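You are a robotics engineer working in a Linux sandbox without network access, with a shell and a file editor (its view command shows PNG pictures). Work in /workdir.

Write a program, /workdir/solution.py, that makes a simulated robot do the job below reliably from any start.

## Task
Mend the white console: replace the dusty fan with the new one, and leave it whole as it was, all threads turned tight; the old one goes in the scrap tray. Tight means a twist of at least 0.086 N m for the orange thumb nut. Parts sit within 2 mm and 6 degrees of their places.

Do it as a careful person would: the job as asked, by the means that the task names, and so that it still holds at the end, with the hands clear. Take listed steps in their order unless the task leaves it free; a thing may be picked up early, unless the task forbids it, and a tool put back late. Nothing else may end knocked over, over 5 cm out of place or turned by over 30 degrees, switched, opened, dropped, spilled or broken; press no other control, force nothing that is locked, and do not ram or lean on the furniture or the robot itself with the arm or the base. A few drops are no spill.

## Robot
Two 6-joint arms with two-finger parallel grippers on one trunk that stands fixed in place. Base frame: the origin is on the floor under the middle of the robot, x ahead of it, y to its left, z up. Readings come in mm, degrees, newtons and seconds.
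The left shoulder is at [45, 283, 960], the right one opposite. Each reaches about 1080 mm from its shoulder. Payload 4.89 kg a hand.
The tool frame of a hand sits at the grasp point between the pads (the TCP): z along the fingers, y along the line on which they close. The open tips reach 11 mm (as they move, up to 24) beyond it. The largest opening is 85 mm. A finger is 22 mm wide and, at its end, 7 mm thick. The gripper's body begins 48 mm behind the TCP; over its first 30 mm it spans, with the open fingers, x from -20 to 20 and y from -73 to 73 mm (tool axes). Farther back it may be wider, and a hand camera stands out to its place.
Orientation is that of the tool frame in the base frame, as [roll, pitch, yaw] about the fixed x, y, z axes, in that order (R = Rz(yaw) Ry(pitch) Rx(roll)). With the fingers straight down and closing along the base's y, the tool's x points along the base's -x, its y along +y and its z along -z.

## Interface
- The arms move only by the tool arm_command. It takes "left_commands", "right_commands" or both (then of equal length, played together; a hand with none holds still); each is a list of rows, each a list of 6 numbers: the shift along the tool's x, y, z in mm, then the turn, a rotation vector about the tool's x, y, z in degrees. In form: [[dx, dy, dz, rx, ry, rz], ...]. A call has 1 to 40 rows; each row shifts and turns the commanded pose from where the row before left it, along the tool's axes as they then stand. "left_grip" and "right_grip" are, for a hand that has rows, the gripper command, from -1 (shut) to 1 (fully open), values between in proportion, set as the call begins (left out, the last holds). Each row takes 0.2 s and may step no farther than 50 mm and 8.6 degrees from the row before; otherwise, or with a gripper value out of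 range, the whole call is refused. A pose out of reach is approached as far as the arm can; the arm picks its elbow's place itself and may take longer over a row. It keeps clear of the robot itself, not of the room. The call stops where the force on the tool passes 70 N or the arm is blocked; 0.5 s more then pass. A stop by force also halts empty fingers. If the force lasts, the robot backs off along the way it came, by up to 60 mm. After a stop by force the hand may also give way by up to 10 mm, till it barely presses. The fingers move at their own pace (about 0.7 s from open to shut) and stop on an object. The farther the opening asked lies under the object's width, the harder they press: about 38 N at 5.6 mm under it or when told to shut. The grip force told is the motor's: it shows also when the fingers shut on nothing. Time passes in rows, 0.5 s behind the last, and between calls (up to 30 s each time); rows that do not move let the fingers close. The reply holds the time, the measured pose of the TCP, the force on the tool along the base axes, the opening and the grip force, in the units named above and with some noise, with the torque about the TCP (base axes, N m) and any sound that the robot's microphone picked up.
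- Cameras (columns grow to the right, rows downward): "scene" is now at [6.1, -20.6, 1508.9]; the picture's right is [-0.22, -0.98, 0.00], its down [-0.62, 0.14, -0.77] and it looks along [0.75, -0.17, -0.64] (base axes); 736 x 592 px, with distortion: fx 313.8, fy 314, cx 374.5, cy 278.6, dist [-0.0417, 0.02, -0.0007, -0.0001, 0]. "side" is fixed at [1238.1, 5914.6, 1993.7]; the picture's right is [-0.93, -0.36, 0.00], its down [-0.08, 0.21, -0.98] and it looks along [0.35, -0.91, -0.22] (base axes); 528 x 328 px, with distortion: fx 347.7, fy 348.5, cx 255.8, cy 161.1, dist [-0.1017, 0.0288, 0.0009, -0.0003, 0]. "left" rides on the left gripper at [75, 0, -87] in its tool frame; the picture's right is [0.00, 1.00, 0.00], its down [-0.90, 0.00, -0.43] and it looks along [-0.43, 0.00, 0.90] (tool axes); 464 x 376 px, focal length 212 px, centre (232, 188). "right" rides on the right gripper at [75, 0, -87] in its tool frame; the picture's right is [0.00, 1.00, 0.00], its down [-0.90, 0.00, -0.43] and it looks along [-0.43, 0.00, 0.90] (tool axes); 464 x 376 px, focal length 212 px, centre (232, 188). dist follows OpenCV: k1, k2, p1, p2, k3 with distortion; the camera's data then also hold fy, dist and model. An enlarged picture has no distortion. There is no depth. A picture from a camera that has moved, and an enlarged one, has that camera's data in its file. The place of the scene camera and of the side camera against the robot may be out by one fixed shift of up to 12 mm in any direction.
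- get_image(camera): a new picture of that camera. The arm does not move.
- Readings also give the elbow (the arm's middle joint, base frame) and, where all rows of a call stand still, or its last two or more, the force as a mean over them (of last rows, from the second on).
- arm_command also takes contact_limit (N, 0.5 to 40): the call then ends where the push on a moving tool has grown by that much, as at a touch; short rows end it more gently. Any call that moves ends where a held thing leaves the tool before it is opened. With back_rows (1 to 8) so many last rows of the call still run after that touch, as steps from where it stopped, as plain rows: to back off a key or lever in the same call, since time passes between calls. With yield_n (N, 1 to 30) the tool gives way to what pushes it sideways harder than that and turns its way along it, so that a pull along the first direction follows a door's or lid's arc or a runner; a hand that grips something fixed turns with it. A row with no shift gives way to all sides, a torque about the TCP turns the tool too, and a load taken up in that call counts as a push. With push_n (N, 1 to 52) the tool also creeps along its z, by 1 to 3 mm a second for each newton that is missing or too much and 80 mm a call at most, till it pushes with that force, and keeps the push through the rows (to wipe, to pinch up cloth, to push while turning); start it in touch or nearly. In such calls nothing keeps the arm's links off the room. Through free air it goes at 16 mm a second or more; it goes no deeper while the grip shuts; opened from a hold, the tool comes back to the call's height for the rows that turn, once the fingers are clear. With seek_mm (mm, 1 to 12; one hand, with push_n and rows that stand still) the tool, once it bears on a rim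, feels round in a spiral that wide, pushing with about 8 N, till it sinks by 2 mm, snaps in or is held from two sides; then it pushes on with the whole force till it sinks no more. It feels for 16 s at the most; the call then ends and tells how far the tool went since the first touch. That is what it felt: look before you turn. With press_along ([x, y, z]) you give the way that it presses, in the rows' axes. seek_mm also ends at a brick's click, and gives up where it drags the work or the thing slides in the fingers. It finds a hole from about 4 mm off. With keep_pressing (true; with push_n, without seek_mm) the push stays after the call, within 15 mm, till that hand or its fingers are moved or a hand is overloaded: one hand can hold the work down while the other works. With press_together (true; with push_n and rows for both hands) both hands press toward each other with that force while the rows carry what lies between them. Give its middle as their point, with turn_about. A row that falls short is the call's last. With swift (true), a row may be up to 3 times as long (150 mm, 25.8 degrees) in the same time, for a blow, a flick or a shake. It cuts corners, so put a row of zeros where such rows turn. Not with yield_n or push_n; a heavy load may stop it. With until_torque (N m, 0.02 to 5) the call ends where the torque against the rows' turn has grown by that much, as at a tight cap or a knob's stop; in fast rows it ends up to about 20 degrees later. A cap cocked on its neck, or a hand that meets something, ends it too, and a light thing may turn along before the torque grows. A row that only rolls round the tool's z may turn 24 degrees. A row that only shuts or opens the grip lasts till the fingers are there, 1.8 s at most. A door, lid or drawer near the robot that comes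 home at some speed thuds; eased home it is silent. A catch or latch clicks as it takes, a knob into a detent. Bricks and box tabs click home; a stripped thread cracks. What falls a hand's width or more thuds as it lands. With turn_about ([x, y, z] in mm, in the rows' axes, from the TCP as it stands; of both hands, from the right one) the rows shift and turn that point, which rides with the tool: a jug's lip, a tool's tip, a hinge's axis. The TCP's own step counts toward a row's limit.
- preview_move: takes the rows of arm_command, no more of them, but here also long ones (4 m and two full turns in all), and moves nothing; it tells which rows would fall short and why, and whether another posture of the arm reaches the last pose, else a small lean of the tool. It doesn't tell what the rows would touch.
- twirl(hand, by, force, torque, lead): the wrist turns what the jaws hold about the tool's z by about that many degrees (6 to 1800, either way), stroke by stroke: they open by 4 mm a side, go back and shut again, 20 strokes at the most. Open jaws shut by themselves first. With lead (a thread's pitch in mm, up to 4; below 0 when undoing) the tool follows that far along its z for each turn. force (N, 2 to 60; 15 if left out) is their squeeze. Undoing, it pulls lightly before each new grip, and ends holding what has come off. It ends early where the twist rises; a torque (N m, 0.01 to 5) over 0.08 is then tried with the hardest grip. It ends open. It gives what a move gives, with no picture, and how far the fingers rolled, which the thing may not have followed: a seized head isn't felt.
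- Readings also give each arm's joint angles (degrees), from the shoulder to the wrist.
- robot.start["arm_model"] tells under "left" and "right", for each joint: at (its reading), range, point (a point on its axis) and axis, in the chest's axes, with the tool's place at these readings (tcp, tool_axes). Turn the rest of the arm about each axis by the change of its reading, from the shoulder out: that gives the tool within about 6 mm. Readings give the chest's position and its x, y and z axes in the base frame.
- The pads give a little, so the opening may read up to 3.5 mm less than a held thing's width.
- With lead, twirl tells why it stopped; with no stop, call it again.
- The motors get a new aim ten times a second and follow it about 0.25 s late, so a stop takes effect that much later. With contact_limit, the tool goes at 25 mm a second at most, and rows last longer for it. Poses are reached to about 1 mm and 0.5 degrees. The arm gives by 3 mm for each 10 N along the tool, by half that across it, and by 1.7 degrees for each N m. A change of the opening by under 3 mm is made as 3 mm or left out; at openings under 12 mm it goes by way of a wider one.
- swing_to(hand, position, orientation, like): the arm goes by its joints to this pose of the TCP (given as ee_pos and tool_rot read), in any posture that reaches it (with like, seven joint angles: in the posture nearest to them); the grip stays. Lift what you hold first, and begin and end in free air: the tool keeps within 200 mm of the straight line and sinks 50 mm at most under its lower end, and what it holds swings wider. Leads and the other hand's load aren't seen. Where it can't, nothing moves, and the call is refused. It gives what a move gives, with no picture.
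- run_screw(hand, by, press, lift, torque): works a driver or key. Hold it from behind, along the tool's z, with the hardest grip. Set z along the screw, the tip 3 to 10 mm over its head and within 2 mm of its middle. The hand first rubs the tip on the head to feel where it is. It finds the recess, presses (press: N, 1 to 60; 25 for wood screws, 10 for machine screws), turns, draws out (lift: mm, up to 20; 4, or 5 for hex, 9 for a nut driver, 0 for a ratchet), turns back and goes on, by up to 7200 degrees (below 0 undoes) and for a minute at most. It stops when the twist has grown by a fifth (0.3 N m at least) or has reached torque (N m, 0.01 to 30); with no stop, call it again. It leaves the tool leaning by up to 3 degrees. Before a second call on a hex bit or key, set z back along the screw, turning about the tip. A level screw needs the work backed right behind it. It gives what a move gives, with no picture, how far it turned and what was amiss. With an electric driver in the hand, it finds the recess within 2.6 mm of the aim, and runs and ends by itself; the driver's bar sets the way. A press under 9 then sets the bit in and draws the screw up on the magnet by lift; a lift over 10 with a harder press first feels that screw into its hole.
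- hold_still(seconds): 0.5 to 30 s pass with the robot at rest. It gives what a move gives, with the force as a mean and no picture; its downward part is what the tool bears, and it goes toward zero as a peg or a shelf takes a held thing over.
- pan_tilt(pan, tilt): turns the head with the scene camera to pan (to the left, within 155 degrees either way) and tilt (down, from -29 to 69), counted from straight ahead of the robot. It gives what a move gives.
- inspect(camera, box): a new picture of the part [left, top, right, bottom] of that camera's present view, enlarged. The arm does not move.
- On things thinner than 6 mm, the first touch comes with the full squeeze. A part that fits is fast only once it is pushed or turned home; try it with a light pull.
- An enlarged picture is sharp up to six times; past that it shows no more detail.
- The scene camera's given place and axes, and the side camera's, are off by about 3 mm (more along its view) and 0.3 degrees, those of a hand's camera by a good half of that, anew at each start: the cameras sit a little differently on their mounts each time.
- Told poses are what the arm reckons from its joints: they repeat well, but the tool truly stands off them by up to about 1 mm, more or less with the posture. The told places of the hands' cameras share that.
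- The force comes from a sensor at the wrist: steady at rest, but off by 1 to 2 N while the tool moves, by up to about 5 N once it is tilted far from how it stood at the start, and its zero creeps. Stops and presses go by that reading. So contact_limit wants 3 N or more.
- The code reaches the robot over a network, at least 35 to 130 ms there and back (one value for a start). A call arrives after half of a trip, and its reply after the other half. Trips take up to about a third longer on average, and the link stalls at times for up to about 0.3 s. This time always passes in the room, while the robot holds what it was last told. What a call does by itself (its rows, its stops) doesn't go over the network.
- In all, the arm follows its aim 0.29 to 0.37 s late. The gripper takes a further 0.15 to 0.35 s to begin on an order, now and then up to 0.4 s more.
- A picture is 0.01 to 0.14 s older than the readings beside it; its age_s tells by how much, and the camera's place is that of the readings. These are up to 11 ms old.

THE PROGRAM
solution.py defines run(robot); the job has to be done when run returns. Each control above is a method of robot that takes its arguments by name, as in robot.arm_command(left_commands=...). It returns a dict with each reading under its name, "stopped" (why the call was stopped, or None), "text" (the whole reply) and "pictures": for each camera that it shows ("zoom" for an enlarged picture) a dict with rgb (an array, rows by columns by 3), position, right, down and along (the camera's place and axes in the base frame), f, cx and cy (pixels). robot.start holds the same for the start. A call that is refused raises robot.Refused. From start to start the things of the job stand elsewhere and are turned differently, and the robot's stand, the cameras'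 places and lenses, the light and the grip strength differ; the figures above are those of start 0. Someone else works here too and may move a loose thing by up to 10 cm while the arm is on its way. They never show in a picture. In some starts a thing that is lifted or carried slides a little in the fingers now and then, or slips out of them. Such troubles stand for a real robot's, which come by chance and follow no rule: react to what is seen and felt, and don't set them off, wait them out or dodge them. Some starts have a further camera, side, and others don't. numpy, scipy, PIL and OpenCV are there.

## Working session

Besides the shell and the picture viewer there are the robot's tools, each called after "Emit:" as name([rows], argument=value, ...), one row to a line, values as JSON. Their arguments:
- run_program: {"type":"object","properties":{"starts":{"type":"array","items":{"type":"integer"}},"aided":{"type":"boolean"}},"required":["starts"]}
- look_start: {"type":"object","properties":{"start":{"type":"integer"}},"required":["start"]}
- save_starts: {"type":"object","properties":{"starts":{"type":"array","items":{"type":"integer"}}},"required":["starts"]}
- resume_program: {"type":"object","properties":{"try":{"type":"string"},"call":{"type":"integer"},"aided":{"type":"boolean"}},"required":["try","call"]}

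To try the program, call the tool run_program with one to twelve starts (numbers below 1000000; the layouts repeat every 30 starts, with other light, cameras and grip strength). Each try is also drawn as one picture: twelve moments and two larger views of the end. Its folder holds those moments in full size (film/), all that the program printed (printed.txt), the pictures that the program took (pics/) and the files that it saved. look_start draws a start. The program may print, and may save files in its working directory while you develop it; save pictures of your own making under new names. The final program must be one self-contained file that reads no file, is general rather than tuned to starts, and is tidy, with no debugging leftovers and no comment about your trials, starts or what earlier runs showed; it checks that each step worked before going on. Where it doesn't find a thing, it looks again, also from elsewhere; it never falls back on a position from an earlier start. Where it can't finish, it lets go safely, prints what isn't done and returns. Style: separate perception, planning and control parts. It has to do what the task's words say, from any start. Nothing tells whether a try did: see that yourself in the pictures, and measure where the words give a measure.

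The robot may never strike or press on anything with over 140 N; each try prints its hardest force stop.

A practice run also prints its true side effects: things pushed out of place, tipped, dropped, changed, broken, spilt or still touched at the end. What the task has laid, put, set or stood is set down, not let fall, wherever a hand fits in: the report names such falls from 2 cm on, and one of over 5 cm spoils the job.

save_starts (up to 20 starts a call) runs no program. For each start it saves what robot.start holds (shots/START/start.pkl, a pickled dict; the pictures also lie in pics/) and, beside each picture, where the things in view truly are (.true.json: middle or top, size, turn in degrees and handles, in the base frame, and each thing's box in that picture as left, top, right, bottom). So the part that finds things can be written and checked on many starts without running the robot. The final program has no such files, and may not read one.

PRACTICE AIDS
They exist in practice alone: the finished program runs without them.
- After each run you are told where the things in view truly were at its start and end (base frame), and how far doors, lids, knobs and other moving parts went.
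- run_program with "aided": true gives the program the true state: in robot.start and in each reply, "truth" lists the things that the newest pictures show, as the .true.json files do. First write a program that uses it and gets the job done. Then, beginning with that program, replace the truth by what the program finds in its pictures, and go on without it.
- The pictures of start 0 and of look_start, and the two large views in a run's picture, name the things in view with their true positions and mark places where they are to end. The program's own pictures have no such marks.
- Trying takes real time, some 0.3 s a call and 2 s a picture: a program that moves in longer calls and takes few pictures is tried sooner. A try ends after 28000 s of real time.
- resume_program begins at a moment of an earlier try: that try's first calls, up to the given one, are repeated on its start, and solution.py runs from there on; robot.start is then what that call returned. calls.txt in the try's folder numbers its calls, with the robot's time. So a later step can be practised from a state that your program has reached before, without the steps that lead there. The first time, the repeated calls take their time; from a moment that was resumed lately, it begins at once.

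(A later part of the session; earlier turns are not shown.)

```bash
cd /workdir && wc -l src/*.py && cat src/00_head.py src/10_shapes.py src/20_vision.py
```

```text
   94 src/00_head.py
  142 src/10_shapes.py
  363 src/20_vision.py
  112 src/30_spot.py
  175 src/40_plan.py
  148 src/50_arm.py
  502 src/60_job.py
 1536 total
"""Replace the dusty fan of the white console.

From the top down the console holds a hatch, a dust filter, two thumb nuts, a wire guard and the fan,
which sits on two studs. The right hand takes these out one by one, lays them on free spots, puts the
old fan in the scrap tray, and builds the stack up again round the new fan.

Lengths are in mm and angles in degrees. A pose is a 4 x 4 matrix in the base frame.
"""
from copy import copy
from dataclasses import dataclass
from itertools import product

import cv2
import numpy as np
from scipy.spatial.transform import Rotation

UP = np.array([0.0, 0.0, 1.0])


# ======================================================================================================
# Poses
# ======================================================================================================

def pose(position=(0, 0, 0), yaw=0.0, axes=None):
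    result = np.eye(4)
    result[:3, :3] = Rotation.from_euler("z", yaw, degrees=True).as_matrix() if axes is None else axes
    result[:3, 3] = position
    return result


def twist(step):
    """The pose of a shift and a rotation vector, six numbers in all."""
    return pose(step[:3], axes=Rotation.from_rotvec(step[3:], degrees=True).as_matrix())


def untwist(frame):
    return np.r_[frame[:3, 3], Rotation.from_matrix(frame[:3, :3]).as_rotvec(degrees=True)]


def inverse(frame):
    return pose(-frame[:3, :3].T @ frame[:3, 3], axes=frame[:3, :3].T)


def carry(frame, points):
    return np.asarray(points, float) @ frame[:3, :3].T + frame[:3, 3]


def raised(frame, height):
    return pose(frame[:3, 3] + height * UP, axes=frame[:3, :3])


def at_height(frame, z):
    return raised(frame, z - frame[2, 3])


def yaw_of(frame):
    return float(np.degrees(np.arctan2(frame[1, 0], frame[0, 0])))


def tilt_of(frame):
    """How far the frame's z stands from the vertical, up or down."""
    return float(np.degrees(np.arccos(min(1.0, abs(frame[2, 2])))))


def levelled(frame):
    return pose(frame[:3, 3], yaw_of(frame))


def trued(frame, limit=2.0):
    """The pose, levelled if it is tilted by no more than a measurement may be out."""
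    return levelled(frame) if tilt_of(frame) < limit else frame


def eased(frame, limit):
    """The pose, tilted back toward the level as far as it is tilted beyond a limit."""
    excess = max(tilt_of(frame) - limit, 0)
    axis = np.cross(frame[:3, 2], UP) / np.sin(np.radians(limit + excess))
    return pose(frame[:3, 3], axes=Rotation.from_rotvec(excess * axis, degrees=True).as_matrix() @ frame[:3, :3])


def apart(a, b):
    """The distance of two poses, seen from above."""
    return float(np.linalg.norm(a[:2, 3] - b[:2, 3]))


def wrap(angle, period=360.0):
    return (angle + period / 2) % period - period / 2


def turned_near(frame, yaw, period):
    """The pose, among those that look alike every period degrees, whose yaw is nearest to the given one."""
    return frame @ pose(yaw=period * round(wrap(yaw - yaw_of(frame)) / period))


# ======================================================================================================
# Perception: what the things look like
# ======================================================================================================
# A shape is a set of points on a thing's edges, one row each: position (3), the normal in the plane of
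# the edge (3), a sign (1 if the normal points to the brighter side, -1 to the darker, 0 if unknown) and
# a side (1 if the edge shows only where its normal points toward the camera, -1 only away from it).

def edge(start, end, z, sign=0, spacing=3.0):
    """A straight edge. Its normal points to the right of the way from start to end."""
    start, end = np.array(start, float), np.array(end, float)
    length = np.linalg.norm(end - start)
    count = max(1, round(length / spacing))
    way = (end - start) / length
    xy = start + np.outer((np.arange(count) + 0.5) / count * length, way)
    return np.c_[xy, np.tile([z, way[1], -way[0], 0.0, sign, 0], (count, 1))]


def box(centre, half, z, sign=0, spacing=3.0, corner=0.0):
    """The four sides of a rectangle, less its corners, with the normals outward."""
    (x, y), (a, b) = centre, half
    c, d = a - corner, b - corner
    return np.vstack([edge((x - c, y - b), (x + c, y - b), z, sign, spacing),
                      edge((x + a, y - d), (x + a, y + d), z, sign, spacing),
                      edge((x + c, y + b), (x - c, y + b), z, sign, spacing),
                      edge((x - a, y + d), (x - a, y - d), z, sign, spacing)])


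def circle(centre, radius, z, sign=0, count=24):
    angle = (np.arange(count) + 0.5) * 2 * np.pi / count
    normal = np.c_[np.cos(angle), np.sin(angle)]
    return np.c_[centre + radius * normal, np.full(count, z), normal, np.tile([0, sign, 0], (count, 1))]


def spun(shape, *angles):
    """Copies of a shape, turned about its z."""
    turns = [pose(yaw=angle) for angle in angles]
    return np.vstack([np.c_[carry(t, shape[:, :3]), carry(t, shape[:, 3:6]), shape[:, 6:]] for t in turns])


def lifted(shape, height):
    return shape + [0, 0, height, 0, 0, 0, 0, 0]


def near_side(shape):
    return shape + [0, 0, 0, 0, 0, 0, 0, 1]


def far_side(shape):
    return shape - [0, 0, 0, 0, 0, 0, 0, 1]


@dataclass(eq=False)
class Kind:
    """A sort of thing. Its frame sits in the middle of its underside."""
    shape: np.ndarray
    half: tuple             # half of its length and of its width
    face: float             # the height of the face that holds most of the shape
    height: float
    period: float           # it looks the same after a turn by this much
    grain: float = 1.0      # the size of a pixel in a search for it
    channel: tuple = (0.3, 0.5, 0.2)    # the mix of red, green and blue to which the signs apply
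    grip_width: float = 0.0
    grip_floor: float = 0.0             # the height down to which the finger tips may reach
    good: float = 0.7                   # the least quality of a true fit

    @property
    def radius(self):
        return float(np.hypot(*self.half))

    @property
    def body(self):
        """A box round the thing, with its low and its high corner."""
        return np.array([[(-self.half[0], -self.half[1], 0), (*self.half, self.face)]], float)

    @property
    def corners(self):
        return np.array(list(product(*zip(*self.body[0]))))

    def surround(self, place, margin):
        """The corners of a box that is a margin wider than the thing at this place."""
        return carry(place, self.corners + margin * np.sign(self.corners * [1, 1, 0]))


STUD_PITCH = 25.0           # the studs stand this far from the middle along both of the console's axes
MESH_PITCH = 2.2            # of the dust filter's wires
QUARTERS = (0, 90, 180, 270)

CONSOLE_VENTS = spun(np.vstack([box((80 + 6 * i, 0), (1.0, 70), 0, 1, 10, 0.5) for i in range(6)]), 0, 180)
HATCH_VENTS = spun(np.vstack([box((0, 18 + 6 * i), (52, 1.2), 6, 1, 8, 0.7) for i in range(7)]), 0, 180)
HATCH_SHAPE = np.vstack([HATCH_VENTS, far_side(box((0, 0), (29.6, 6.7), 17, 1, 3, 3)),
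                         near_side(box((0, 0), (30, 7), 6.5, 1, 3, 3))])
FILTER_SHAPE = np.vstack([box((0, 0), (53.5, 53.5), 6, 1, 5, 2), box((0, 0), (22, 6), 14, -1, 2, 1),
                          far_side(box((0, 0), (59.5, 59.5), 6, 0, 8, 2)),
                          near_side(box((0, 0), (59.5, 59.5), 0, 0, 8, 2))])
FAN_SHAPE = np.vstack([box((0, 0), (30, 30), 15, 0, 2.5, 5), circle((0, 0), 27.25, 15, 0, 48),
                       spun(circle((25, 25), 2.5, 15, 1, 10), *QUARTERS), circle((0, 0), 8.5, 14, 0, 24),
                       near_side(box((0, 0), (30, 30), 0, 0, 2.5, 5))])
GUARD_SHAPE = np.vstack([spun(np.vstack([box((25, 25), (6, 6), 2, 0, 1.5, 3), circle((25, 25), 2.5, 2, 0, 10)]),
                              *QUARTERS),
                         spun(np.vstack([edge((12, 1.5), (27, 1.5), 2, 0, 2), edge((12, -1.5), (27, -1.5), 2, 0, 2)]),
                              45, 135, 225, 315),
                         *[circle((0, 0), r + side, 1.85, 0, 20) for r in (15, 21, 27) for side in (-0.6, 0.4)],
                         circle((0, 0), 9, 9.5, 0, 32)])
NUT_SHAPE = np.vstack([circle((0, 0), 8.0, 10, -1, 48), circle((0, 0), 2.2, 10, 1, 16),
                       near_side(circle((0, 0), 7.9, 1.8, -1, 48))])
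TRAY_SHAPE = box((0, 0), (57.5, 52.5), 25, -1, 4, 10)

HATCH = Kind(HATCH_SHAPE, (65, 65), 6, 18, 180, grip_width=14, grip_floor=6)
FILTER = Kind(FILTER_SHAPE, (59.5, 59.5), 6, 14, 180, grip_width=12, grip_floor=6)
GUARD = Kind(GUARD_SHAPE, (31, 31), 2, 10, 90, grain=0.6, grip_width=18, grip_floor=2.5, good=0.55)
FAN = Kind(FAN_SHAPE, (30, 30), 15, 15, 90, grain=0.8, grip_width=60, grip_floor=3, good=0.55)
NUT = Kind(NUT_SHAPE, (8, 8), 10, 10, 1, grain=0.6, channel=(1.0, -0.4, -0.6), grip_width=16, grip_floor=0.3,
           good=0.55)
TRAY = Kind(TRAY_SHAPE, (57.5, 52.5), 25, 25, 180, grain=1.5)

# The console's frame sits in the middle of its top, with x along its length. Heights count from there.
CONSOLE = Kind(np.vstack([CONSOLE_VENTS, box((0, 0), (65.5, 65.5), 0, 1, 5, 3)]), (125, 90), 0, 0, 180)
CLOSED_CONSOLE = Kind(np.vstack([CONSOLE_VENTS, lifted(HATCH_SHAPE, -6)]), (125, 90), 0, 12, 180)
HATCH_SEAT, FILTER_SEAT, NUT_SEAT, GUARD_SEAT, FAN_SEAT = -6.0, -18.0, -25.0, -27.0, -42.0
STUD_TOP, BOARD_TOP, BENCH_TOP = -17.0, -68.0, -78.0
TRAY_FLOOR = 4.0
WELL_HALF = 52.0
WELL_EDGES = np.vstack([box((0, 0), (half, half), z)[:, :3] for half, z in ((65.5, 0), (60, -6), (WELL_HALF, -18))])
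CONSOLE_BODY = np.array([[(-128, -93, -68), (128, 93, 1)]], float)


def tip_reach(opening):
    """How far the finger tips stand out beyond the TCP."""
    return float(np.interp(opening, [0, 14, 26, 40, 60, 70, 85], [24.2, 24.4, 23.8, 22.2, 18.8, 16.1, 11.0]))


def gripper_boxes(opening):
    """The hand as boxes in the tool frame, each with its low and its high corner."""
    inner, tip = opening / 2, tip_reach(opening)
    finger = [[(-11.5, inner, tip - 39), (11.5, inner + 8, tip)],
              [(-8, inner + 6, tip - 50), (8, inner + 15, tip - 14)],
              [(-14, inner + 5, tip - 55), (14, inner + 26, tip - 31)],
              [(-20, min(inner + 2, 30), -75), (20, min(inner + 40, 73), tip - 42)]]
    other = [[(low[0], -high[1], low[2]), (high[0], -low[1], high[2])] for low, high in finger]
    return np.array(finger + other + [[(-30, -42, -150), (30, 42, -62)]], float)


# ======================================================================================================
# Perception: pictures and fits
# ======================================================================================================

def camera_pose(picture):
    axes = np.column_stack([picture["right"], picture["down"], picture["along"]])
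    return pose(picture["position"], axes=Rotation.from_matrix(axes).as_matrix())


def tint(colours):
    """Colours without their brightness."""
    return colours / (colours.sum(-1, keepdims=True) + 15)


def ray_hits_boxes(eye, points, boxes):
    """Which of the points lie behind one of the boxes, seen from the eye."""
    way = points - eye
    way[np.abs(way) < 1e-9] = 1e-9
    hit = np.zeros(points.shape[:-1], bool)
    for low, high in boxes:
        a, b = (low - eye) / way, (high - eye) / way
        enter, leave = np.minimum(a, b).max(-1), np.maximum(a, b).min(-1)
        hit |= (enter < leave) & (enter < 1) & (leave > 0)
    return hit


class View:
    """A picture with its camera's pose. For a hand's camera, also where the hand stands in its way."""

    def __init__(self, picture, camera=None, tool=None, opening=85.0, balance=1.0):
        self.rgb = (np.asarray(picture["rgb"]) * balance).astype(np.float32)
        self.camera = camera_pose(picture) if camera is None else camera
        self.focal = np.array([picture["f"], picture.get("fy", picture["f"])], float)
        self.centre = np.array([picture["cx"], picture["cy"]], float) - 0.5
        self.dist = picture.get("dist")
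        self.tool, self.opening = tool, opening
        self.screens = []   # further things in the way, as a pose and boxes in it

    def behind(self, *screens):
        """The same view with these things in the way."""
        view = copy(self)
        view.screens = list(screens)
        return view

    def suited_to(self, kind, place):
        """The same view less what would pass for edges of a thing at this place: a mesh, or shades of red."""
        view = copy(self)
        if kind is FILTER:
            size = 2 * int(MESH_PITCH / 2 * self.pixels_per_mm(place[:3, 3])) + 1
            view.rgb = cv2.morphologyEx(self.rgb, cv2.MORPH_OPEN, np.ones((min(size, 15),) * 2))
        if kind is TRAY:
            view.rgb = 200 * np.clip((tint(self.rgb)[..., [0, 0, 0]] - 0.35) / 0.1, 0, 1)
        return view

    def project(self, points):
        local = carry(inverse(self.camera), points)
        x, y = np.moveaxis(local[..., :2] / np.maximum(local[..., 2:], 1e-3), -1, 0)
        if self.dist is not None:
            k1, k2, p1, p2, k3 = self.dist
            r = np.minimum(x * x + y * y, 4.0)
            gain = 1 + r * (k1 + r * (k2 + r * k3))
            x, y = x * gain + 2 * p1 * x * y + p2 * (r + 2 * x * x), y * gain + p1 * (r + 2 * y * y) + 2 * p2 * x * y
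        return np.stack([x, y], -1) * self.focal + self.centre

    def pixels_per_mm(self, point):
        return self.focal[0] / max(carry(inverse(self.camera), point)[2], 1.0)

    def pixels_apart(self, a, b):
        return float(np.linalg.norm(self.project(a[:3, 3]) - self.project(b[:3, 3])))

    def shows(self, points, margin=2):
        pixels = self.project(points)
        seen = ((pixels >= margin) & (pixels <= np.array(self.rgb.shape[1::-1]) - 1 - margin)).all(-1)
        hand = [] if self.tool is None else [(self.tool, gripper_boxes(self.opening))]
        for frame, boxes in hand + self.screens:
            back = inverse(frame)
            seen &= ~ray_hits_boxes(carry(back, self.camera[:3, 3]), carry(back, points), boxes)
        return seen

    def box_round(self, points):
        """A part of the picture that holds the points, of the picture's own shape and a sixth of its size at least."""
        size = np.array(self.rgb.shape[1::-1])
        pixels = np.clip(self.project(points), 0, size)
        half = size / 2 * np.clip((np.ptp(pixels, axis=0) / size).max(), 1 / 6, 1)
        middle = np.clip((pixels.min(0) + pixels.max(0)) / 2, half, size - half)
        return [int(value) for value in np.r_[middle - half, middle + half]]

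    def sample(self, pixels):
        pixels = np.clip(pixels, -1e4, 1e4).astype(np.float32)
        return cv2.remap(self.rgb, pixels[..., 0], pixels[..., 1], cv2.INTER_LINEAR, borderMode=cv2.BORDER_REPLICATE)

    def colours(self, points):
        """The colours of those of the points that are in sight."""
< truncated lines 339-341 >
...alf, grain):
        """The plane as a square picture, rows along its y and columns along its x, and where that is in sight."""
        steps = np.arange(-round(half / grain), round(half / grain) + 1) * grain
        points = carry(plane, np.stack([*np.meshgrid(steps, steps), np.zeros((len(steps),) * 2)], -1))
        stride = max(1, len(steps) // 100)
        seen = self.shows(points[::stride, ::stride]).astype(np.uint8)
        seen = cv2.erode(cv2.resize(seen, points.shape[:2], interpolation=cv2.INTER_NEAREST), np.ones((3, 3)))
        return self.sample(self.project(points)), seen > 0


def thinned(shape, count):
    return shape[np.unique(np.linspace(0, len(shape) - 1, count).astype(int))]


def edge_likeness(image, seen, kind):
    """How much (up to 1) each pixel looks like an edge, without and with a sign, for normals in 16 directions."""
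    image = cv2.GaussianBlur(16 * np.sqrt(image), (0, 0), 0.8)
    dx, dy = cv2.Sobel(image, cv2.CV_32F, 1, 0) / 8, cv2.Sobel(image, cv2.CV_32F, 0, 1) / 8
    channel = np.array(kind.channel, np.float32)
    gx, gy = dx @ channel, dy @ channel
    xx, xy, yy = (dx * dx).mean(-1), (dx * dy).mean(-1), (dy * dy).mean(-1)
    angle = np.arange(16, dtype=np.float32)[:, None, None] * np.pi / 8
    c, s = np.cos(angle), np.sin(angle)
    likeness = np.stack([(c * c * xx + 2 * c * s * xy + s * s * yy) / (xx + yy + 4),
                         np.maximum((c * gx + s * gy) / np.sqrt(gx * gx + gy * gy + 4), 0)])
    return np.where(seen, likeness * likeness * likeness, np.float32(0.2))


def direction_index(x, y, sign):
    return (np.rint(np.arctan2(y, x) * (8 / np.pi)).astype(int) + 8 * (sign < 0)) % 16


def squareness(eye, positions, normals):
    """1 for faces that are turned well toward the eye, down to 0 for those seen edge-on, which fit any line."""
    rays = eye - positions
    return np.clip(2.8 * (rays * normals).sum(-1) / np.linalg.norm(rays, axis=-1), 0, 1)


def search(view, kind, plane, reach, yaws, count=3):
    """The poses on a plane, within reach of its origin, at which the picture's edges run most like the kind's."""
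    shape = thinned(kind.shape[np.abs(kind.shape[:, 2] - kind.face) < 2], 160)
    grain = max(kind.grain, reach / 200)
    rim = int(np.linalg.norm(shape[:, :2], axis=1).max() / grain) + 2
    likeness = edge_likeness(*view.from_above(plane @ pose((0, 0, kind.face)), reach + rim * grain, grain), kind)
    size = likeness.shape[-1] - 2 * rim
    best, best_yaw = np.full((size, size), -1.0, np.float32), np.zeros((size, size))
    for yaw in yaws:
        score = np.zeros((size, size), np.float32)
        x, y, _, nx, ny, _, sign, _ = spun(shape, yaw).T
        columns, rows = rim + np.rint(np.array([x, y]) / grain).astype(int)
        for signed, index, row, column in zip(np.abs(sign).astype(int), direction_index(nx, ny, sign), rows, columns):
            score += likeness[signed, index, row:row + size, column:column + size]
        best_yaw[score > best] = yaw
        best = np.maximum(best, score)
    found = []
    for _ in range(count):
        row, column = np.unravel_index(best.argmax(), best.shape)
        if best[row, column] < 0:
            break
        x, y = (np.array([column, row]) - (size - 1) / 2) * grain
        found.append(plane @ pose((x, y, 0), best_yaw[row, column]))
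        cv2.circle(best, (int(column), int(row)), int(4 / grain), -1.0, -1)
    return found


class TiltedSearch:
    """A search for a thing that may have come to rest at any tilt, round the origin of a level plane.

    Many poses are tried at random and the best ones are improved step by step, at first on smeared edges.
    """

    def __init__(self, view, kind, plane, reach):
        self.kind, self.plane, self.reach, self.grain = kind, plane, reach, 1.5 * kind.grain
        self.shape = thinned(kind.shape[kind.shape[:, 7] <= 0], 48).astype(np.float32)
        self.eye = carry(inverse(plane), view.camera[:3, 3]).astype(np.float32)
        self.sharp = edge_likeness(*view.from_above(plane, reach + 1.5 * kind.radius, self.grain), kind)
        self.random = np.random.default_rng(0)

    def smeared(self, span):
        kernel = np.ones((2 * round(span / self.grain) + 1,) * 2)
        return np.array([[cv2.GaussianBlur(cv2.dilate(layer, kernel), (3, 3), 0.6) for layer in layers]
                         for layers in self.sharp])

    def scores(self, likeness, positions, axes):
        rows = axes.astype(np.float32).transpose(1, 0, 2)
        x, y, z = rows @ self.shape[:, :3].T + (positions - self.eye).T[..., None].astype(np.float32)
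        dx, dy, dz = rows @ np.cross(UP, self.shape[:, 3:6]).T.astype(np.float32)
        last, sign = likeness.shape[-1] - 1, self.shape[:, 6]
        column, row = (np.clip((eye - ray / z * self.eye[2]) / self.grain + last / 2 + 0.5, 0, last).astype(int)
                       for eye, ray in zip(self.eye, (x, y)))
        index = direction_index(y * dz - dy * z, dx * z - x * dz, sign)
        scores = likeness[np.abs(sign).astype(int), index, row, column].mean(-1)
        return scores * squareness(self.eye, positions, axes[..., 2])

    def best(self, likeness, positions, axes):
        """The score, the position and the axes of the best of the poses."""
        scores = self.scores(likeness, positions, axes)
        return scores.max(), positions[scores.argmax()], axes[scores.argmax()]

    def run(self, floor_at):
        """The likeliest poses. floor_at gives the lowest and the highest level on which the thing may stand."""
        span, size = self.kind.radius / 14, 3000
        lean = self.random.uniform(-50, 50, (size, 3)) * [1, 1, 0]
        axes = (Rotation.from_rotvec(lean, degrees=True)
                * Rotation.from_rotvec(np.outer(self.random.uniform(-np.pi, np.pi, size), UP))).as_matrix()
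        depth = -(axes[:, 2] @ self.kind.corners.T).min(1)
        likeness, leads = self.smeared(span), []
        for cell in product(np.arange(-self.reach, self.reach + 1, 2.5 * span), repeat=2):
            low, high = np.array(floor_at(self.plane @ pose((*cell, 0)))) - self.plane[2, 3]
            positions = self.random.uniform((-span, -span, low), (span, span, high), (size, 3)) + (*cell, 0)
            leads.append(self.best(likeness, positions + np.outer(depth, UP), axes))
        for step, kept in zip(span * np.array([0.7, 0.5, 0.35, 0.25, 0.15, 0.1]), (120, 80, 60, 40, 30, 20)):
            likeness = self.smeared(step)
            shifts = self.random.normal(0, step, (size // 3, 3)) * [1, 1, 2]
            spread = step / self.kind.radius * np.array([3, 3, 1])
            turns = Rotation.from_rotvec(self.random.normal(0, spread, shifts.shape)).as_matrix()
            leads = [self.best(likeness, position + shifts, axes @ turns)
                     for _, position, axes in sorted(leads, key=lambda lead: -lead[0])[:kept]]
        leads.sort(key=lambda lead: -lead[0])
        return [self.plane @ pose(position, axes=axes) for _, position, axes in leads]


def match_edges(view, kind, place, span):
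    """For each point of the shape in sight, the nearest strong edge of the picture within span mm across it.

    Gives the points, the edges' pixels, the normals in the picture and weights that are 0 where none is found.
    """
    points, normals = carry(place, kind.shape[:, :3]), kind.shape[:, 3:6] @ place[:3, :3].T
    facing = ((view.camera[:3, 3] - points) * normals).sum(1)
    seen = view.shows(points, margin=4) & (facing * kind.shape[:, 7] >= 0)
    points, normals, signs = points[seen], normals[seen], kind.shape[seen, 6:7]
    if not len(points):
        return kind.shape[seen, :3], np.zeros((0, 2)), np.zeros((0, 2)), np.zeros(0)
    pixels = view.project(points)
    along = view.project(points + 0.1 * np.cross(place[:3, 2], normals)) - pixels
    along /= np.linalg.norm(along, axis=1, keepdims=True)
    across = along[:, ::-1] * [1, -1]
    across *= np.sign(((view.project(points + 0.1 * normals) - pixels) * across).sum(1, keepdims=True))
    reach = max(span * view.pixels_per_mm(place[:3, 3]), 1.5)
    offsets = np.arange(-np.ceil(2 * reach + 3.6), np.ceil(2 * reach + 3.6) + 1) / 2
    line = pixels[:, None] + offsets[:, None] * across[:, None]
    profile = sum(view.sample(line + side * along[:, None]) for side in (-1.2, 0, 1.2)) / 3
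    slope = cv2.GaussianBlur(np.gradient(profile, 0.5, axis=1), (7, 1), 1.2)
    strength = np.where(signs == 0, np.sqrt((slope ** 2).mean(-1)), signs * (slope @ np.array(kind.channel)))
    middle = strength[:, 1:-1]
    peak = (middle >= strength[:, :-2]) & (middle > strength[:, 2:]) & (np.abs(offsets[1:-1]) <= reach)
    merit = np.where(peak, np.sqrt(np.maximum(middle, 0)) * np.exp(-(offsets[1:-1] / reach) ** 2), 0)
    rows, index = np.arange(len(points)), merit.argmax(1) + 1
    before, top, after = (strength[rows, index + k] for k in (-1, 0, 1))
    offset = offsets[index] + 0.25 * (before - after) / np.minimum(before - 2 * top + after, -1e-6)
    contrast = top / (1.0 + 0.015 * profile[rows, index].mean(-1))
    weights = np.where(merit.max(1) > 0, np.clip(contrast - 0.6, 0, 2) / 2, 0)
    return kind.shape[seen, :3], pixels + np.clip(offset, -reach, reach)[:, None] * across, across, weights


def solve(misfit, state, slack, rounds=3):
    """Robust least squares. misfit gives residuals and weights; slack is how far each unknown may stray from 0."""
    for _ in range(rounds):
        residual, weights = misfit(state)
        if weights.sum() < 5:
            break
        jacobian = np.column_stack([(misfit(state + 1e-3 * unit)[0] - residual) / 1e-3 for unit in np.eye(len(state))])
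        scale = max(1.5 * np.median(np.abs(residual[weights > 0])), 0.25)
        weights = weights * np.maximum(1 - (residual / (3.5 * scale)) ** 2, 0) ** 2 / (2 * scale) ** 2
        normal = jacobian.T @ (weights[:, None] * jacobian) + np.diag(1 / slack ** 2)
        state = state - np.linalg.solve(normal, jacobian.T @ (weights * residual) + state / slack ** 2)
    return state


def edge_misfit(views, matches, place):
    residuals = [((view.project(carry(place, points)) - pixels) * across).sum(1)
                 for view, (points, pixels, across, _) in zip(views, matches)]
    return np.concatenate(residuals), np.concatenate([match[3] for match in matches])


@dataclass
class Fit:
    place: np.ndarray
    quality: float      # the share of the points in sight that lie on an edge
    seen: float         # the share of the points that are in sight

    @property
    def merit(self):
        return self.quality * min(1.0, self.seen / 0.25)


LYING = np.array([10, 10, 0.05, 0.05, 0.05, 10])    # the slack of a thing on a known face
UPRIGHT = np.array([10, 10, 5.0, 0.05, 0.05, 10])
FREE = np.array([10, 10, 5.0, 5.0, 5.0, 10])
TILTED = np.array([10, 10, 8.0, 15.0, 15.0, 10])
HELD = np.array([10, 10, 3.0, 0.3, 3.0, 10])        # between the pads it can tilt about its y alone


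def fit(views, kind, guess, slack, spans=(2.0, 1.4, 1.0, 0.7, 0.5)):
    """Draws a guessed pose onto the edges in the pictures."""
    state = np.zeros(6)
    for span in spans:
        matches = [match_edges(view, kind, guess @ twist(state), span) for view in views]
        state = solve(lambda s: edge_misfit(views, matches, guess @ twist(s)), state, slack)
    place = guess @ twist(state)
    residual, weights = edge_misfit(views, matches, place)
    near = max(0.7, 0.25 * views[0].pixels_per_mm(place[:3, 3]))
    quality = (np.minimum(2 * weights, 1) * (np.abs(residual) < near)).sum() / max(len(weights), 1)
    quality *= squareness(views[0].camera[:3, 3], place[:3, 3], place[:3, 2])
    return Fit(place, float(quality), len(weights) / len(views) / len(kind.shape))


def calibrate(views, places, top):
    """The error of the camera's told pose, as a pose in the camera's frame, and the console's true pose.

    The views show the closed console at different turns of the wrist, places are its poses as each view
    has them, and top is the height of its top as felt by the fingers.
    """
    told = [view.camera for view in views]
    console = at_height(levelled(places[0]), top)
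    slack = np.array([3, 3, 3, 0.25, 0.25, 0.25, 10, 10, 0.02, 0.1, 0.1, 5])

    def placed(state):
        for view, camera in zip(views, told):
            view.camera = camera @ twist(state[:6])
        return console @ twist(state[6:])

    matches = [match_edges(view, CLOSED_CONSOLE, place, 0.6) for view, place in zip(views, places)]
    state = solve(lambda s: edge_misfit(views, matches, placed(s)), np.zeros(12), slack, rounds=15)
    return twist(state[:6]), placed(state)


def locate(view, kind, guesses, reach, swing, slack, count=3):
    """Fits of a thing that lies within reach and swing of one of the guessed poses, best first."""
    view = view.suited_to(kind, guesses[0])
    step = min(np.degrees(2 * max(kind.grain, reach / 150) / kind.radius), 8.0)
    steps = int(min(swing, kind.period / 2) / step + 0.5)
    fits = [fit([view], kind, start, slack) for guess in guesses
            for start in search(view, kind, guess, reach, np.arange(-steps, steps + 1) * step, count)]
    return sorted(fits, key=lambda f: -f.merit)


def locate_tilted(view, kind, plane, reach, floor_at):
    """Fits of a thing that lies at any tilt within reach of a level plane's origin."""
    view = view.suited_to(kind, plane)
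    return [fit([view], kind, start, TILTED, spans=(3.0, 2.0, 1.4, 1.0, 0.7, 0.5))
            for start in TiltedSearch(view, kind, plane, reach).run(floor_at)]


def locate_in_both(views, kind, guesses):
    """Fits of a thing near one of the guessed poses on which two pictures from different places agree."""
    swing, slack = (0, LYING) if kind is NUT else (10, TILTED)
    leads = [found.place for view in views for found in locate(view, kind, guesses, 14, swing, slack, count=2)[:8]]
    views, fits = [view.suited_to(kind, guesses[0]) for view in views], []
    for lead in leads:
        if kind is NUT:     # too small for its size in one picture to tell its height
            lead = fit(views, kind, lead, UPRIGHT).place
        first, last = (fit([view], kind, lead, slack) for view in views)
        gap = np.linalg.norm((first.place - last.place)[:3, 3])
        if gap < 4:
            fits.append(Fit(last.place, (first.merit + last.merit) / 2 - 0.03 * gap, seen=1.0))
    return fits


def locate_held(view, kind, guess):
    """The fit of a thing between the pads, where it may have slid down or tilted since the guess, or None."""
    def strayed(found):
        return np.abs(untwist(inverse(guess) @ found.place)).sum()

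    slid = [guess @ twist(np.r_[0, 0, -drop, 0, tilt, 0]) for drop in (0, 3, 6) for tilt in (0, -6, 6)]
    fits = [found for found in locate(view, kind, slid, 10, 6, HELD, count=2)
            if found.merit >= kind.good and abs((inverse(view.tool) @ found.place)[1, 3]) < 1.2]
    return max(fits, key=lambda found: found.merit - 0.006 * strayed(found), default=None)
```

```bash
cd /workdir && cat src/30_spot.py src/40_plan.py
```

```text
# ======================================================================================================
# Perception: finding things from afar
# ======================================================================================================

def console_pattern(half, grain, yaw):
    """How bright the closed console and the mat round it are in red, seen from above, and where that holds."""
    steps = np.arange(-round(half / grain), round(half / grain) + 1) * grain
    points = carry(pose(yaw=-yaw), np.stack([*np.meshgrid(steps, steps), np.zeros((len(steps),) * 2)], -1))
    u, v = np.abs(points[..., 0]), np.abs(points[..., 1])
    pattern = np.select([(u < 32) & (v < 8), (u < 52) & (v > 15) & (v < 57), (u > 77) & (u < 113) & (v < 70),
                         (u < 125) & (v < 90)], [0.2, 0.65, 0.7, 1.0], 0.55)
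    return cv2.GaussianBlur(pattern.astype(np.float32), (0, 0), 0.8), ((u < 135) & (v < 100)).astype(np.float32)


def spot_console(view, plane, reach, grain=4.0):
    """How much (up to 1) the likeliest place within reach of a plane's origin looks like the console, and its pose."""
    half = CONSOLE.radius + 15
    image, seen = view.from_above(plane, reach + half, grain)
    red, seen = cv2.GaussianBlur(image[..., 0] / 255, (0, 0), 0.8) * seen, seen.astype(np.float32)
    best = (0.0, plane)
    for yaw in range(0, 180, 3):
        pattern, mask = console_pattern(half, grain, yaw)
        area, a, aa, b, bb, ab = (cv2.matchTemplate(first, second * mask, cv2.TM_CCORR) for first, second in (
            (seen, 1), (red, 1), (red * red, 1), (seen, pattern), (seen, pattern * pattern), (red, pattern)))
        area = np.maximum(area, 1)
        spread = (aa - a * a / area + 1e-3 * area) * (bb - b * b / area + 1e-3 * area)
        score = (ab - a * b / area) / np.sqrt(np.maximum(spread, 1e-6)) * np.minimum(area / mask.sum() / 0.8, 1)
        row, column = np.unravel_index(score.argmax(), score.shape)
        if score[row, column] > best[0]:
            x, y = (np.array([column, row]) - (len(score) - 1) / 2) * grain
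            best = (float(score[row, column]), plane @ pose((x, y, 0), yaw))
    return best


def white_balance(view, console):
    """The gains of red, green and blue that make the console's top a light grey."""
    return 205 / np.percentile(view.colours(carry(console, box((0, 0), (72, 80), 0)[:, :3])), 70, axis=0)


def is_blue(colours):
    return tint(colours)[..., 2] - tint(colours)[..., 0] > 0.12


def is_brown(colours):
    return (tint(colours)[..., 0] - tint(colours)[..., 2] > 0.03) & (tint(colours)[..., 0] < 0.48)


def is_orange(colours):
    red, green, blue = np.moveaxis(tint(colours), -1, 0)
    return (red > 0.44) & (green - blue > 0.1 * (red - blue)) & (green - blue < 0.6 * (red - blue))


def is_red(colours):
    return (tint(colours)[..., 0] > 0.46) & ~is_orange(colours)


def is_grey(colours):
    return np.ptp(tint(colours), axis=-1) < 0.08


@dataclass(eq=False)
class Part:
    """One thing of the job."""
    name: str
    kind: Kind
    colour: object          # a test that the colours at the marks pass
    marks: np.ndarray
    seat: np.ndarray = None     # its pose in the console
    rim: float = 0.0            # the height over the seat at which it meets what guides it
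    push: float = 10.0          # the force in N that takes it home
    place: np.ndarray = None    # where it was last seen, laid or held
    seated: bool = False
    dropped: bool = False

    def has_colour(self, view, place):
        colours = view.colours(carry(place, self.marks[:, :3]))
        return len(colours) > 0 and self.colour(colours).mean() > 0.5

    def best_of(self, view, fits):
        """The first of the fits that is good and has the right colour, or None."""
        return next((f for f in fits if f.merit >= self.kind.good and self.has_colour(view, f.place)), None)


class Ground:
    """A map, in the console's frame, of where the mat and the bench are seen to be bare."""
    HALF, GRAIN = 640.0, 4.0

    def __init__(self):
        steps = np.arange(-self.HALF, self.HALF + 1, self.GRAIN)
        self.xy = np.stack(np.meshgrid(steps, steps), -1)
        self.bare = {level: np.zeros(self.xy.shape[:2], bool) for level in (BOARD_TOP, BENCH_TOP)}

    def plain(self, view, console, level):
        """The colours at a level, and where they are near, in sight and without an edge."""
        image, seen = view.from_above(raised(console, level), self.HALF, self.GRAIN / 2)
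        image = cv2.GaussianBlur(image, (0, 0), 1.2)
        slope = np.hypot(*np.gradient(16 * np.sqrt(image), axis=(0, 1))).max(-1)
        near = np.linalg.norm(carry(inverse(console), view.camera[:3, 3])[:2] - self.xy, axis=-1) < 400
        return image[::2, ::2], cv2.erode((seen & (slope < 3)).astype(np.uint8), np.ones((2, 2)))[::2, ::2] * near

    def add(self, view, console):
        view = view.behind(*view.screens, (console, CONSOLE_BODY))
        colours, plain = self.plain(view, console, BOARD_TOP)
        mat = cv2.morphologyEx(plain * is_blue(colours), cv2.MORPH_OPEN, np.ones((5, 5)))
        colours, plain = self.plain(view, console, BENCH_TOP)
        pale = plain * is_grey(colours) * (colours.mean(-1) > 110) * (self.xy[..., 1] < CONSOLE.half[1] + 30)
        _, patches = cv2.connectedComponents(cv2.morphologyEx(pale, cv2.MORPH_OPEN, np.ones((5, 5))))
        beside_mat = np.bincount(patches[cv2.dilate(mat, np.ones((13, 13))) > 0], minlength=patches.max() + 1)
        self.bare[BOARD_TOP] |= mat > 0
        self.bare[BENCH_TOP] |= (patches > 0) & (beside_mat[patches] > 20)


# ======================================================================================================
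# Planning
# ======================================================================================================

DOWN = pose(axes=np.diag([-1.0, 1.0, -1.0]))    # the tool over a frame: fingers down, closing along its y
TRAVEL = 50.0           # the TCP's height over the console's top on its way from place to place
OVERVIEW = 160.0        # the same for pictures of the whole mat
WIDE_OPEN = 85.0
WRIST_STOP = 168.0      # the last joint is used up to this far either way
THREAD_PITCH = 0.7


class Reach:
    """What an arm reaches with the fingers pointing down, more or less."""
    LINKS, WRIST, SIDE_STEP, HAND = 817.0, 100.0, 134.0, 242.0
    NEAREST = 240.0     # any nearer to its foot, the hand would meet the robot

    def __init__(self, start, side):
        self.foot = np.array(start["chest position"]) + np.array(start["arm_model"][side]["point"][0])

    def outward(self, frame):
        way = (frame[:3, 3] - self.foot) * [1, 1, 0]
        return way / np.linalg.norm(way)

    def spare(self, tool):
        """How much farther out the hand could go."""
        wrist = carry(tool, (0, 0, -self.HAND)) - self.foot
        out = max(np.hypot(*wrist[:2]), self.SIDE_STEP)
        bearing = np.arctan2(wrist[1], wrist[0]) + np.sign(self.foot[1]) * np.arcsin(self.SIDE_STEP / out)
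        lean = np.arctan2(tool[:2, 2] @ (np.cos(bearing), np.sin(bearing)), -tool[2, 2])
        level = np.sqrt(max(self.LINKS ** 2 - (wrist[2] - self.WRIST * np.sin(lean)) ** 2, 0))
        return float(np.hypot(level + self.WRIST * np.cos(lean), self.SIDE_STEP) - out)

    def drawn_in(self, tool, spare=8.0):
        """The pose, brought as much nearer as the arm needs, and no nearer than it can come."""
        too_near = self.NEAREST - np.linalg.norm((tool[:3, 3] - self.foot)[:2])
        return pose(self.outward(tool) * max(min(self.spare(tool) - spare, 0), too_near)) @ tool

    def leaned(self, tool, pivot, most=36.0, sideways=1.0):
        """The pose, leaned back about a point by as much as the arm needs, up to a limit.

        With sideways under 1, it leans less about its x, so that both fingers stay about equally far ahead.
        """
        axis = tool[:3, :3] @ (tool[:3, :3].T @ np.cross(self.outward(tool), UP) * [sideways, 1, 0])
        for angle in range(int(most) + 1):
            turn = twist(np.r_[0, 0, 0, axis / np.linalg.norm(axis) * angle])
            leaning = pose(pivot) @ turn @ pose(-pivot) @ tool
            if self.spare(leaning) >= 6:
                break
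        return leaning


def opening_for(kind):
    return kind.grip_width + 11


def grasp_of(kind):
    """The tool's pose in the frame of the thing that it holds."""
    return pose((0, 0, kind.grip_floor + 1 + tip_reach(kind.grip_width))) @ DOWN


def approach_of(kind):
    """Where the tool stands, seen from its grasp, with the finger tips just over the thing."""
    return pose((0, 0, kind.grip_floor - kind.height - 4))


def grasp_in_reach(kind, place, reach):
    """The tool's pose to take a thing, leaned where the arm needs it, and then less deep for the tips' corners."""
    grasp, approach = place @ grasp_of(kind), approach_of(kind)
    tips = carry(grasp, (0, 0, tip_reach(kind.grip_width)))
    grasp = reach.leaned(grasp @ approach, tips, sideways=0.2) @ inverse(approach)
    dip = np.abs(place[:3, 2] @ grasp[:3, :2]) @ (11, opening_for(kind) / 2 + 7)
    return grasp @ pose((0, 0, -dip))


def squared(held):
    """A thing's pose in the tool's frame once the pads have pushed it to their middle and in line with them."""
    turn = Rotation.from_rotvec(np.cross(held[:3, 1], (0, np.sign(held[1, 1]), 0)))
    return pose(held[:3, 3] * [1, 0, 1], axes=turn.as_matrix() @ held[:3, :3])


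def outline(kind, place):
    """Points on the upper edges of a thing."""
    return carry(place, box((0, 0), kind.half, kind.face, spacing=4)[:, :3])


def clearance(tool, opening, points):
    """How near the hand comes to any of the points."""
    local = carry(inverse(tool), points)[:, None]
    boxes = gripper_boxes(opening)
    return float(np.linalg.norm(np.maximum(np.maximum(boxes[:, 0] - local, local - boxes[:, 1]), 0), axis=-1).min())


def best_grasp(kind, place, yaw, obstacles):
    """Of the poses that a lying thing could have, the one to take it by: with room for the hand, with both
    fingers equally high, with the camera on the high side, and near a yaw."""
    def merit(option):
        room = min(clearance(option @ grasp_of(kind), opening_for(kind), obstacles), 8)
        return room - 15 * abs(option[2, 1]) - 4 * option[2, 0] - abs(wrap(yaw_of(option) - yaw)) / 60

    if kind is NUT:
        return max((pose(place[:3, 3], yaw + turn) for turn in (0, 45, -45, 90, -90)), key=merit)
    return max((place @ pose(yaw=turn) for turn in range(0, 360, kind.period)), key=merit)


def parking_spot(ground, console, reach, kind, things, margin):
    """A bare spot near the console with room for a thing and the hand, away from the other things."""
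    half = max(kind.half[0] + margin, 26)
    points = carry(console, np.dstack([ground.xy, np.zeros(ground.xy.shape[:2])]))
    out = np.linalg.norm((points - reach.foot)[..., :2], axis=-1)
    free = np.ones(points.shape[:2], bool)
    for other, place in things:
        room = 22 if other is FAN else 8
        free &= (np.abs(carry(inverse(place), points)[..., :2]) > np.add(other.half, room)).any(-1)
    obstacles = np.vstack([outline(other, place) for other, place in things])
    options = []
    for level, bare in ground.bare.items():
        fits = cv2.erode((bare & free).astype(np.uint8), np.ones((2 * round(half / ground.GRAIN) + 1,) * 2)) > 0
        fits &= out > reach.NEAREST + 100
        costs = np.linalg.norm(ground.xy[fits], axis=1) + 0.4 * out[fits] + (200 if level == BENCH_TOP else 0)
        options += [(cost, *xy, level) for cost, xy in zip(costs, ground.xy[fits])]
    for _, *spot in sorted(options):
        tool = console @ pose(spot) @ grasp_of(kind)
        if (reach.spare(at_height(tool, console[2, 3] + TRAVEL)) > 15
                and clearance(tool, opening_for(kind), obstacles) > 12):
            return console @ pose(spot)
    return None


def parking_plan(ground, console, reach, kinds, things):
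    """A spot for each of the kinds, as roomy as can be had, or None."""
    for margin in (16, 8, 4, 0):
        taken = list(things)
        for kind in kinds:
            spot = parking_spot(ground, console, reach, kind, taken, margin)
            if spot is None:
                break
            taken.append((kind, spot))
        else:
            return [spot for _, spot in taken[len(things):]]
    return None


def pose_in_tray(tray, held, reach, yaw, obstacles):
    """The tool's pose that lays the held fan on the tray's floor, with most room and least lean."""
    options = []
    for x, y, turn in product((0, -7, 7, -14, 14), (0, -6, 6, -12, 12), QUARTERS):
        place = tray @ pose((x, y, TRAY_FLOOR), turn)
        above = reach.leaned(raised(place @ inverse(held), 30), place[:3, 3] + 30 * UP)
        if reach.spare(above) > 0:
            tool = raised(above, -30)
            room = min(clearance(tool, FAN.grip_width + 6, obstacles), 5)
            options.append((room - tilt_of(tool) / 2 - np.hypot(x, y) / 20 - abs(wrap(yaw_of(place) - yaw)) / 90, tool))
    return max(options, key=lambda option: option[0])[1] if options else None


def rows_between(start, end, step=48.0):
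    """Rows of arm_command that lead straight from one pose to another."""
    shift, turn = end[:3, 3] - start[:3, 3], untwist(inverse(start) @ end)[3:]
    count = int(max(np.linalg.norm(shift) / step, np.linalg.norm(turn) / 8.4)) + 1
    frames = [pose(shift * k / count) @ start @ twist(np.r_[0, 0, 0, turn * k / count]) for k in range(count + 1)]
    return [untwist(inverse(a) @ b) for a, b in zip(frames, frames[1:])]


def roll_rows(angle, advance=0.0, step=24.0):
    """Rows that roll the tool about its z, while it goes on along it."""
    count = max(1, int(np.ceil(abs(angle) / step)))
    return [np.array([0, 0, advance, 0, 0, angle]) / count] * count


def travel_in(angle):
    """How far a nut goes along its thread in a turn by this angle."""
    return THREAD_PITCH * angle / 360
```

```bash
cd /workdir && cat src/50_arm.py
```

```text
# ======================================================================================================
# Control
# ======================================================================================================

class Mishap(Exception):
    """A step went wrong in a way that another attempt may mend."""


class Blocked(Mishap):
    """The arm could not go where it was sent."""


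class Unfinished(Exception):
    """The job cannot go on."""


STILL = np.zeros(6)


class Arm:
    """One arm with its gripper and its camera."""

    def __init__(self, robot, side):
        self.robot, self.side = robot, side
        self.reach = Reach(robot.start, side)
        self.note(robot.start)
        self.first_picture = robot.start["pictures"][side]
        self.mount = inverse(self.tool) @ camera_pose(self.first_picture)
        self.camera_error, self.balance = np.eye(4), 1.0
        self.load, self.held = None, None   # the part in the fingers, and its pose in the tool's frame

    def note(self, reply):
        def reading(name):
            return np.array(reply[f"{self.side}_{name}"], float)

        axes = Rotation.from_euler("xyz", reading("tool_rot"), degrees=True).as_matrix()
        self.tool = pose(reading("ee_pos"), axes=axes)
        self.torque = reading("ft_torque")[2]
        self.width, self.wrist = float(reading("width")), reading("joint angles")[-1]
        self.stopped = reply["stopped"]

    def play(self, rows, opening=None, **options):
        """Plays rows and tells whether they ran to their end. Raises Mishap if the part in the fingers is lost."""
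        if opening is not None:
            options[f"{self.side}_grip"] = float(np.clip(2 * opening / WIDE_OPEN - 1, -1, 1))
        for first in range(0, len(rows), 40):
            options[f"{self.side}_commands"] = [[float(value) for value in row] for row in rows[first:first + 40]]
            self.note(self.robot.arm_command(**options))
            if self.stopped:
                break
        if self.load and self.width < self.load.kind.grip_width - 5:
            lost, self.load = self.load, None
            lost.place, lost.seated, lost.dropped = self.tool @ self.held, False, True
            raise Mishap(f"the {lost.name} slipped out of the fingers")
        return not self.stopped

    def move(self, *stops, opening=None):
        """Goes through the poses in free air."""
        stops = [self.tool, *stops]
        rows = [row for start, end in zip(stops, stops[1:]) for row in rows_between(start, end)]
        if not self.play(rows, opening) or np.linalg.norm((self.tool - stops[-1])[:3, 3]) > 6:
            self.play([STILL] * 3)
            raise Blocked("the arm did not get to where it was sent")

    def travel(self, target, height, opening=None):
        """Goes up to a height, across, and down to the target."""
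        if self.tool[2, 3] < height - 3 and apart(self.tool, target) > 3:
            self.move(self.reach.drawn_in(at_height(self.tool, height), 4))
        above = self.reach.drawn_in(at_height(target, max(height, target[2, 3])), 4)
        self.untangle(above)
        self.move(*([above] if apart(self.tool, target) > 3 and height > target[2, 3] else []), target, opening=opening)

    def wrist_at(self, target):
        """The angle that the last joint would have at the target, if it turned the short way."""
        before, after = self.reach.outward(self.tool), self.reach.outward(target)
        swing = np.degrees(np.arctan2(np.cross(before, after)[2], before @ after))
        return self.wrist + swing + wrap(yaw_of(self.tool) - yaw_of(target))

    def untangle(self, target):
        """Rolls the hand on the spot where the turn to the target is long or would pass the wrist's stop."""
        turn = wrap(yaw_of(self.tool) - yaw_of(target))
        if abs(self.wrist_at(target)) > WRIST_STOP + 4:
            turn -= np.copysign(360, self.wrist_at(target))
        if abs(turn) > 100:
            self.roll_to(np.clip(self.wrist + turn, -WRIST_STOP, WRIST_STOP))

    def roll_to(self, wrist):
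        self.play(roll_rows(wrist - self.wrist))

    def settle(self, target, tolerance):
        """Works the last tenths of a millimetre out of the pose. The joints stick, so each try takes a run-up."""
        for _ in range(3):
            error = untwist(inverse(self.tool) @ target)
            if np.hypot(*error[:2]) < tolerance and abs(error[5]) < tolerance:
                return
            outward = self.reach.outward(self.tool)
            away = twist(np.r_[self.tool[:3, :3].T @ (3 * np.cross(UP, outward) - 3 * outward + UP), 0, 0, 1])
            self.play([untwist(away), STILL, untwist(inverse(away) @ twist(error * [0.5, 0.5, 0, 0, 0, 0.5]))])

    def advance(self, distance, limit, way=(0, 0, 1)):
        """Goes slowly along a way in the tool's axes, and tells whether a push of limit N stopped the hand."""
        count = int(abs(distance) / 2.5) + 1
        return not self.play([np.r_[way, 0, 0, 0] * distance / count] * count, contact_limit=limit)

    def creep_to(self, target):
        """Goes slowly to a pose, and tells whether it got there without a touch."""
        return self.play(rows_between(self.tool, target, 4), contact_limit=6)

    def feel(self, distance, limit=4.0):
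        """Goes down slowly, or up for a distance under 0, and tells whether something stopped the hand."""
        return self.advance(distance, limit, self.tool[:3, :3].T @ -UP)

    def feel_down_to(self, height, limit=4.0):
        return self.feel(self.tool[2, 3] - height, limit)

    def seek(self, push):
        """Feels round for the held part's way in and pushes it home. Tells whether it is guided now."""
        self.play([STILL] * 2, push_n=push, seek_mm=3)
        return "two sides" in (self.stopped or "")

    def grip(self, part):
        """Closes the fingers in two goes, so that they meet the part gently."""
        self.play([STILL], opening=part.kind.grip_width + 1.5)
        self.play([STILL], opening=0)
        if not -3.5 < self.width - part.kind.grip_width < 2:
            self.play([STILL], opening=opening_for(part.kind))
            raise Mishap(f"the fingers did not get hold of the {part.name}")
        self.load, self.held = part, squared(inverse(self.tool) @ part.place)

    def release(self, room=8.0):
        part, self.load = self.load, None
        part.place = self.tool @ self.held
        self.play([STILL], opening=part.kind.grip_width + room)

    def view_of(self, picture):
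        camera = camera_pose(picture)
        view = View(picture, camera @ self.camera_error, camera @ inverse(self.mount), self.width, self.balance)
        view.screens = [(view.tool @ self.held, self.load.kind.body)] if self.load else []
        return view

    def look(self, points=None):
        """A new picture, enlarged round the points if there are any."""
        if points is None:
            return self.view_of(self.robot.get_image(camera=self.side)["pictures"][self.side])
        box = View(self.first_picture, self.tool @ self.mount @ self.camera_error).box_round(points)
        return self.view_of(self.robot.inspect(camera=self.side, box=box)["pictures"]["zoom"])
```

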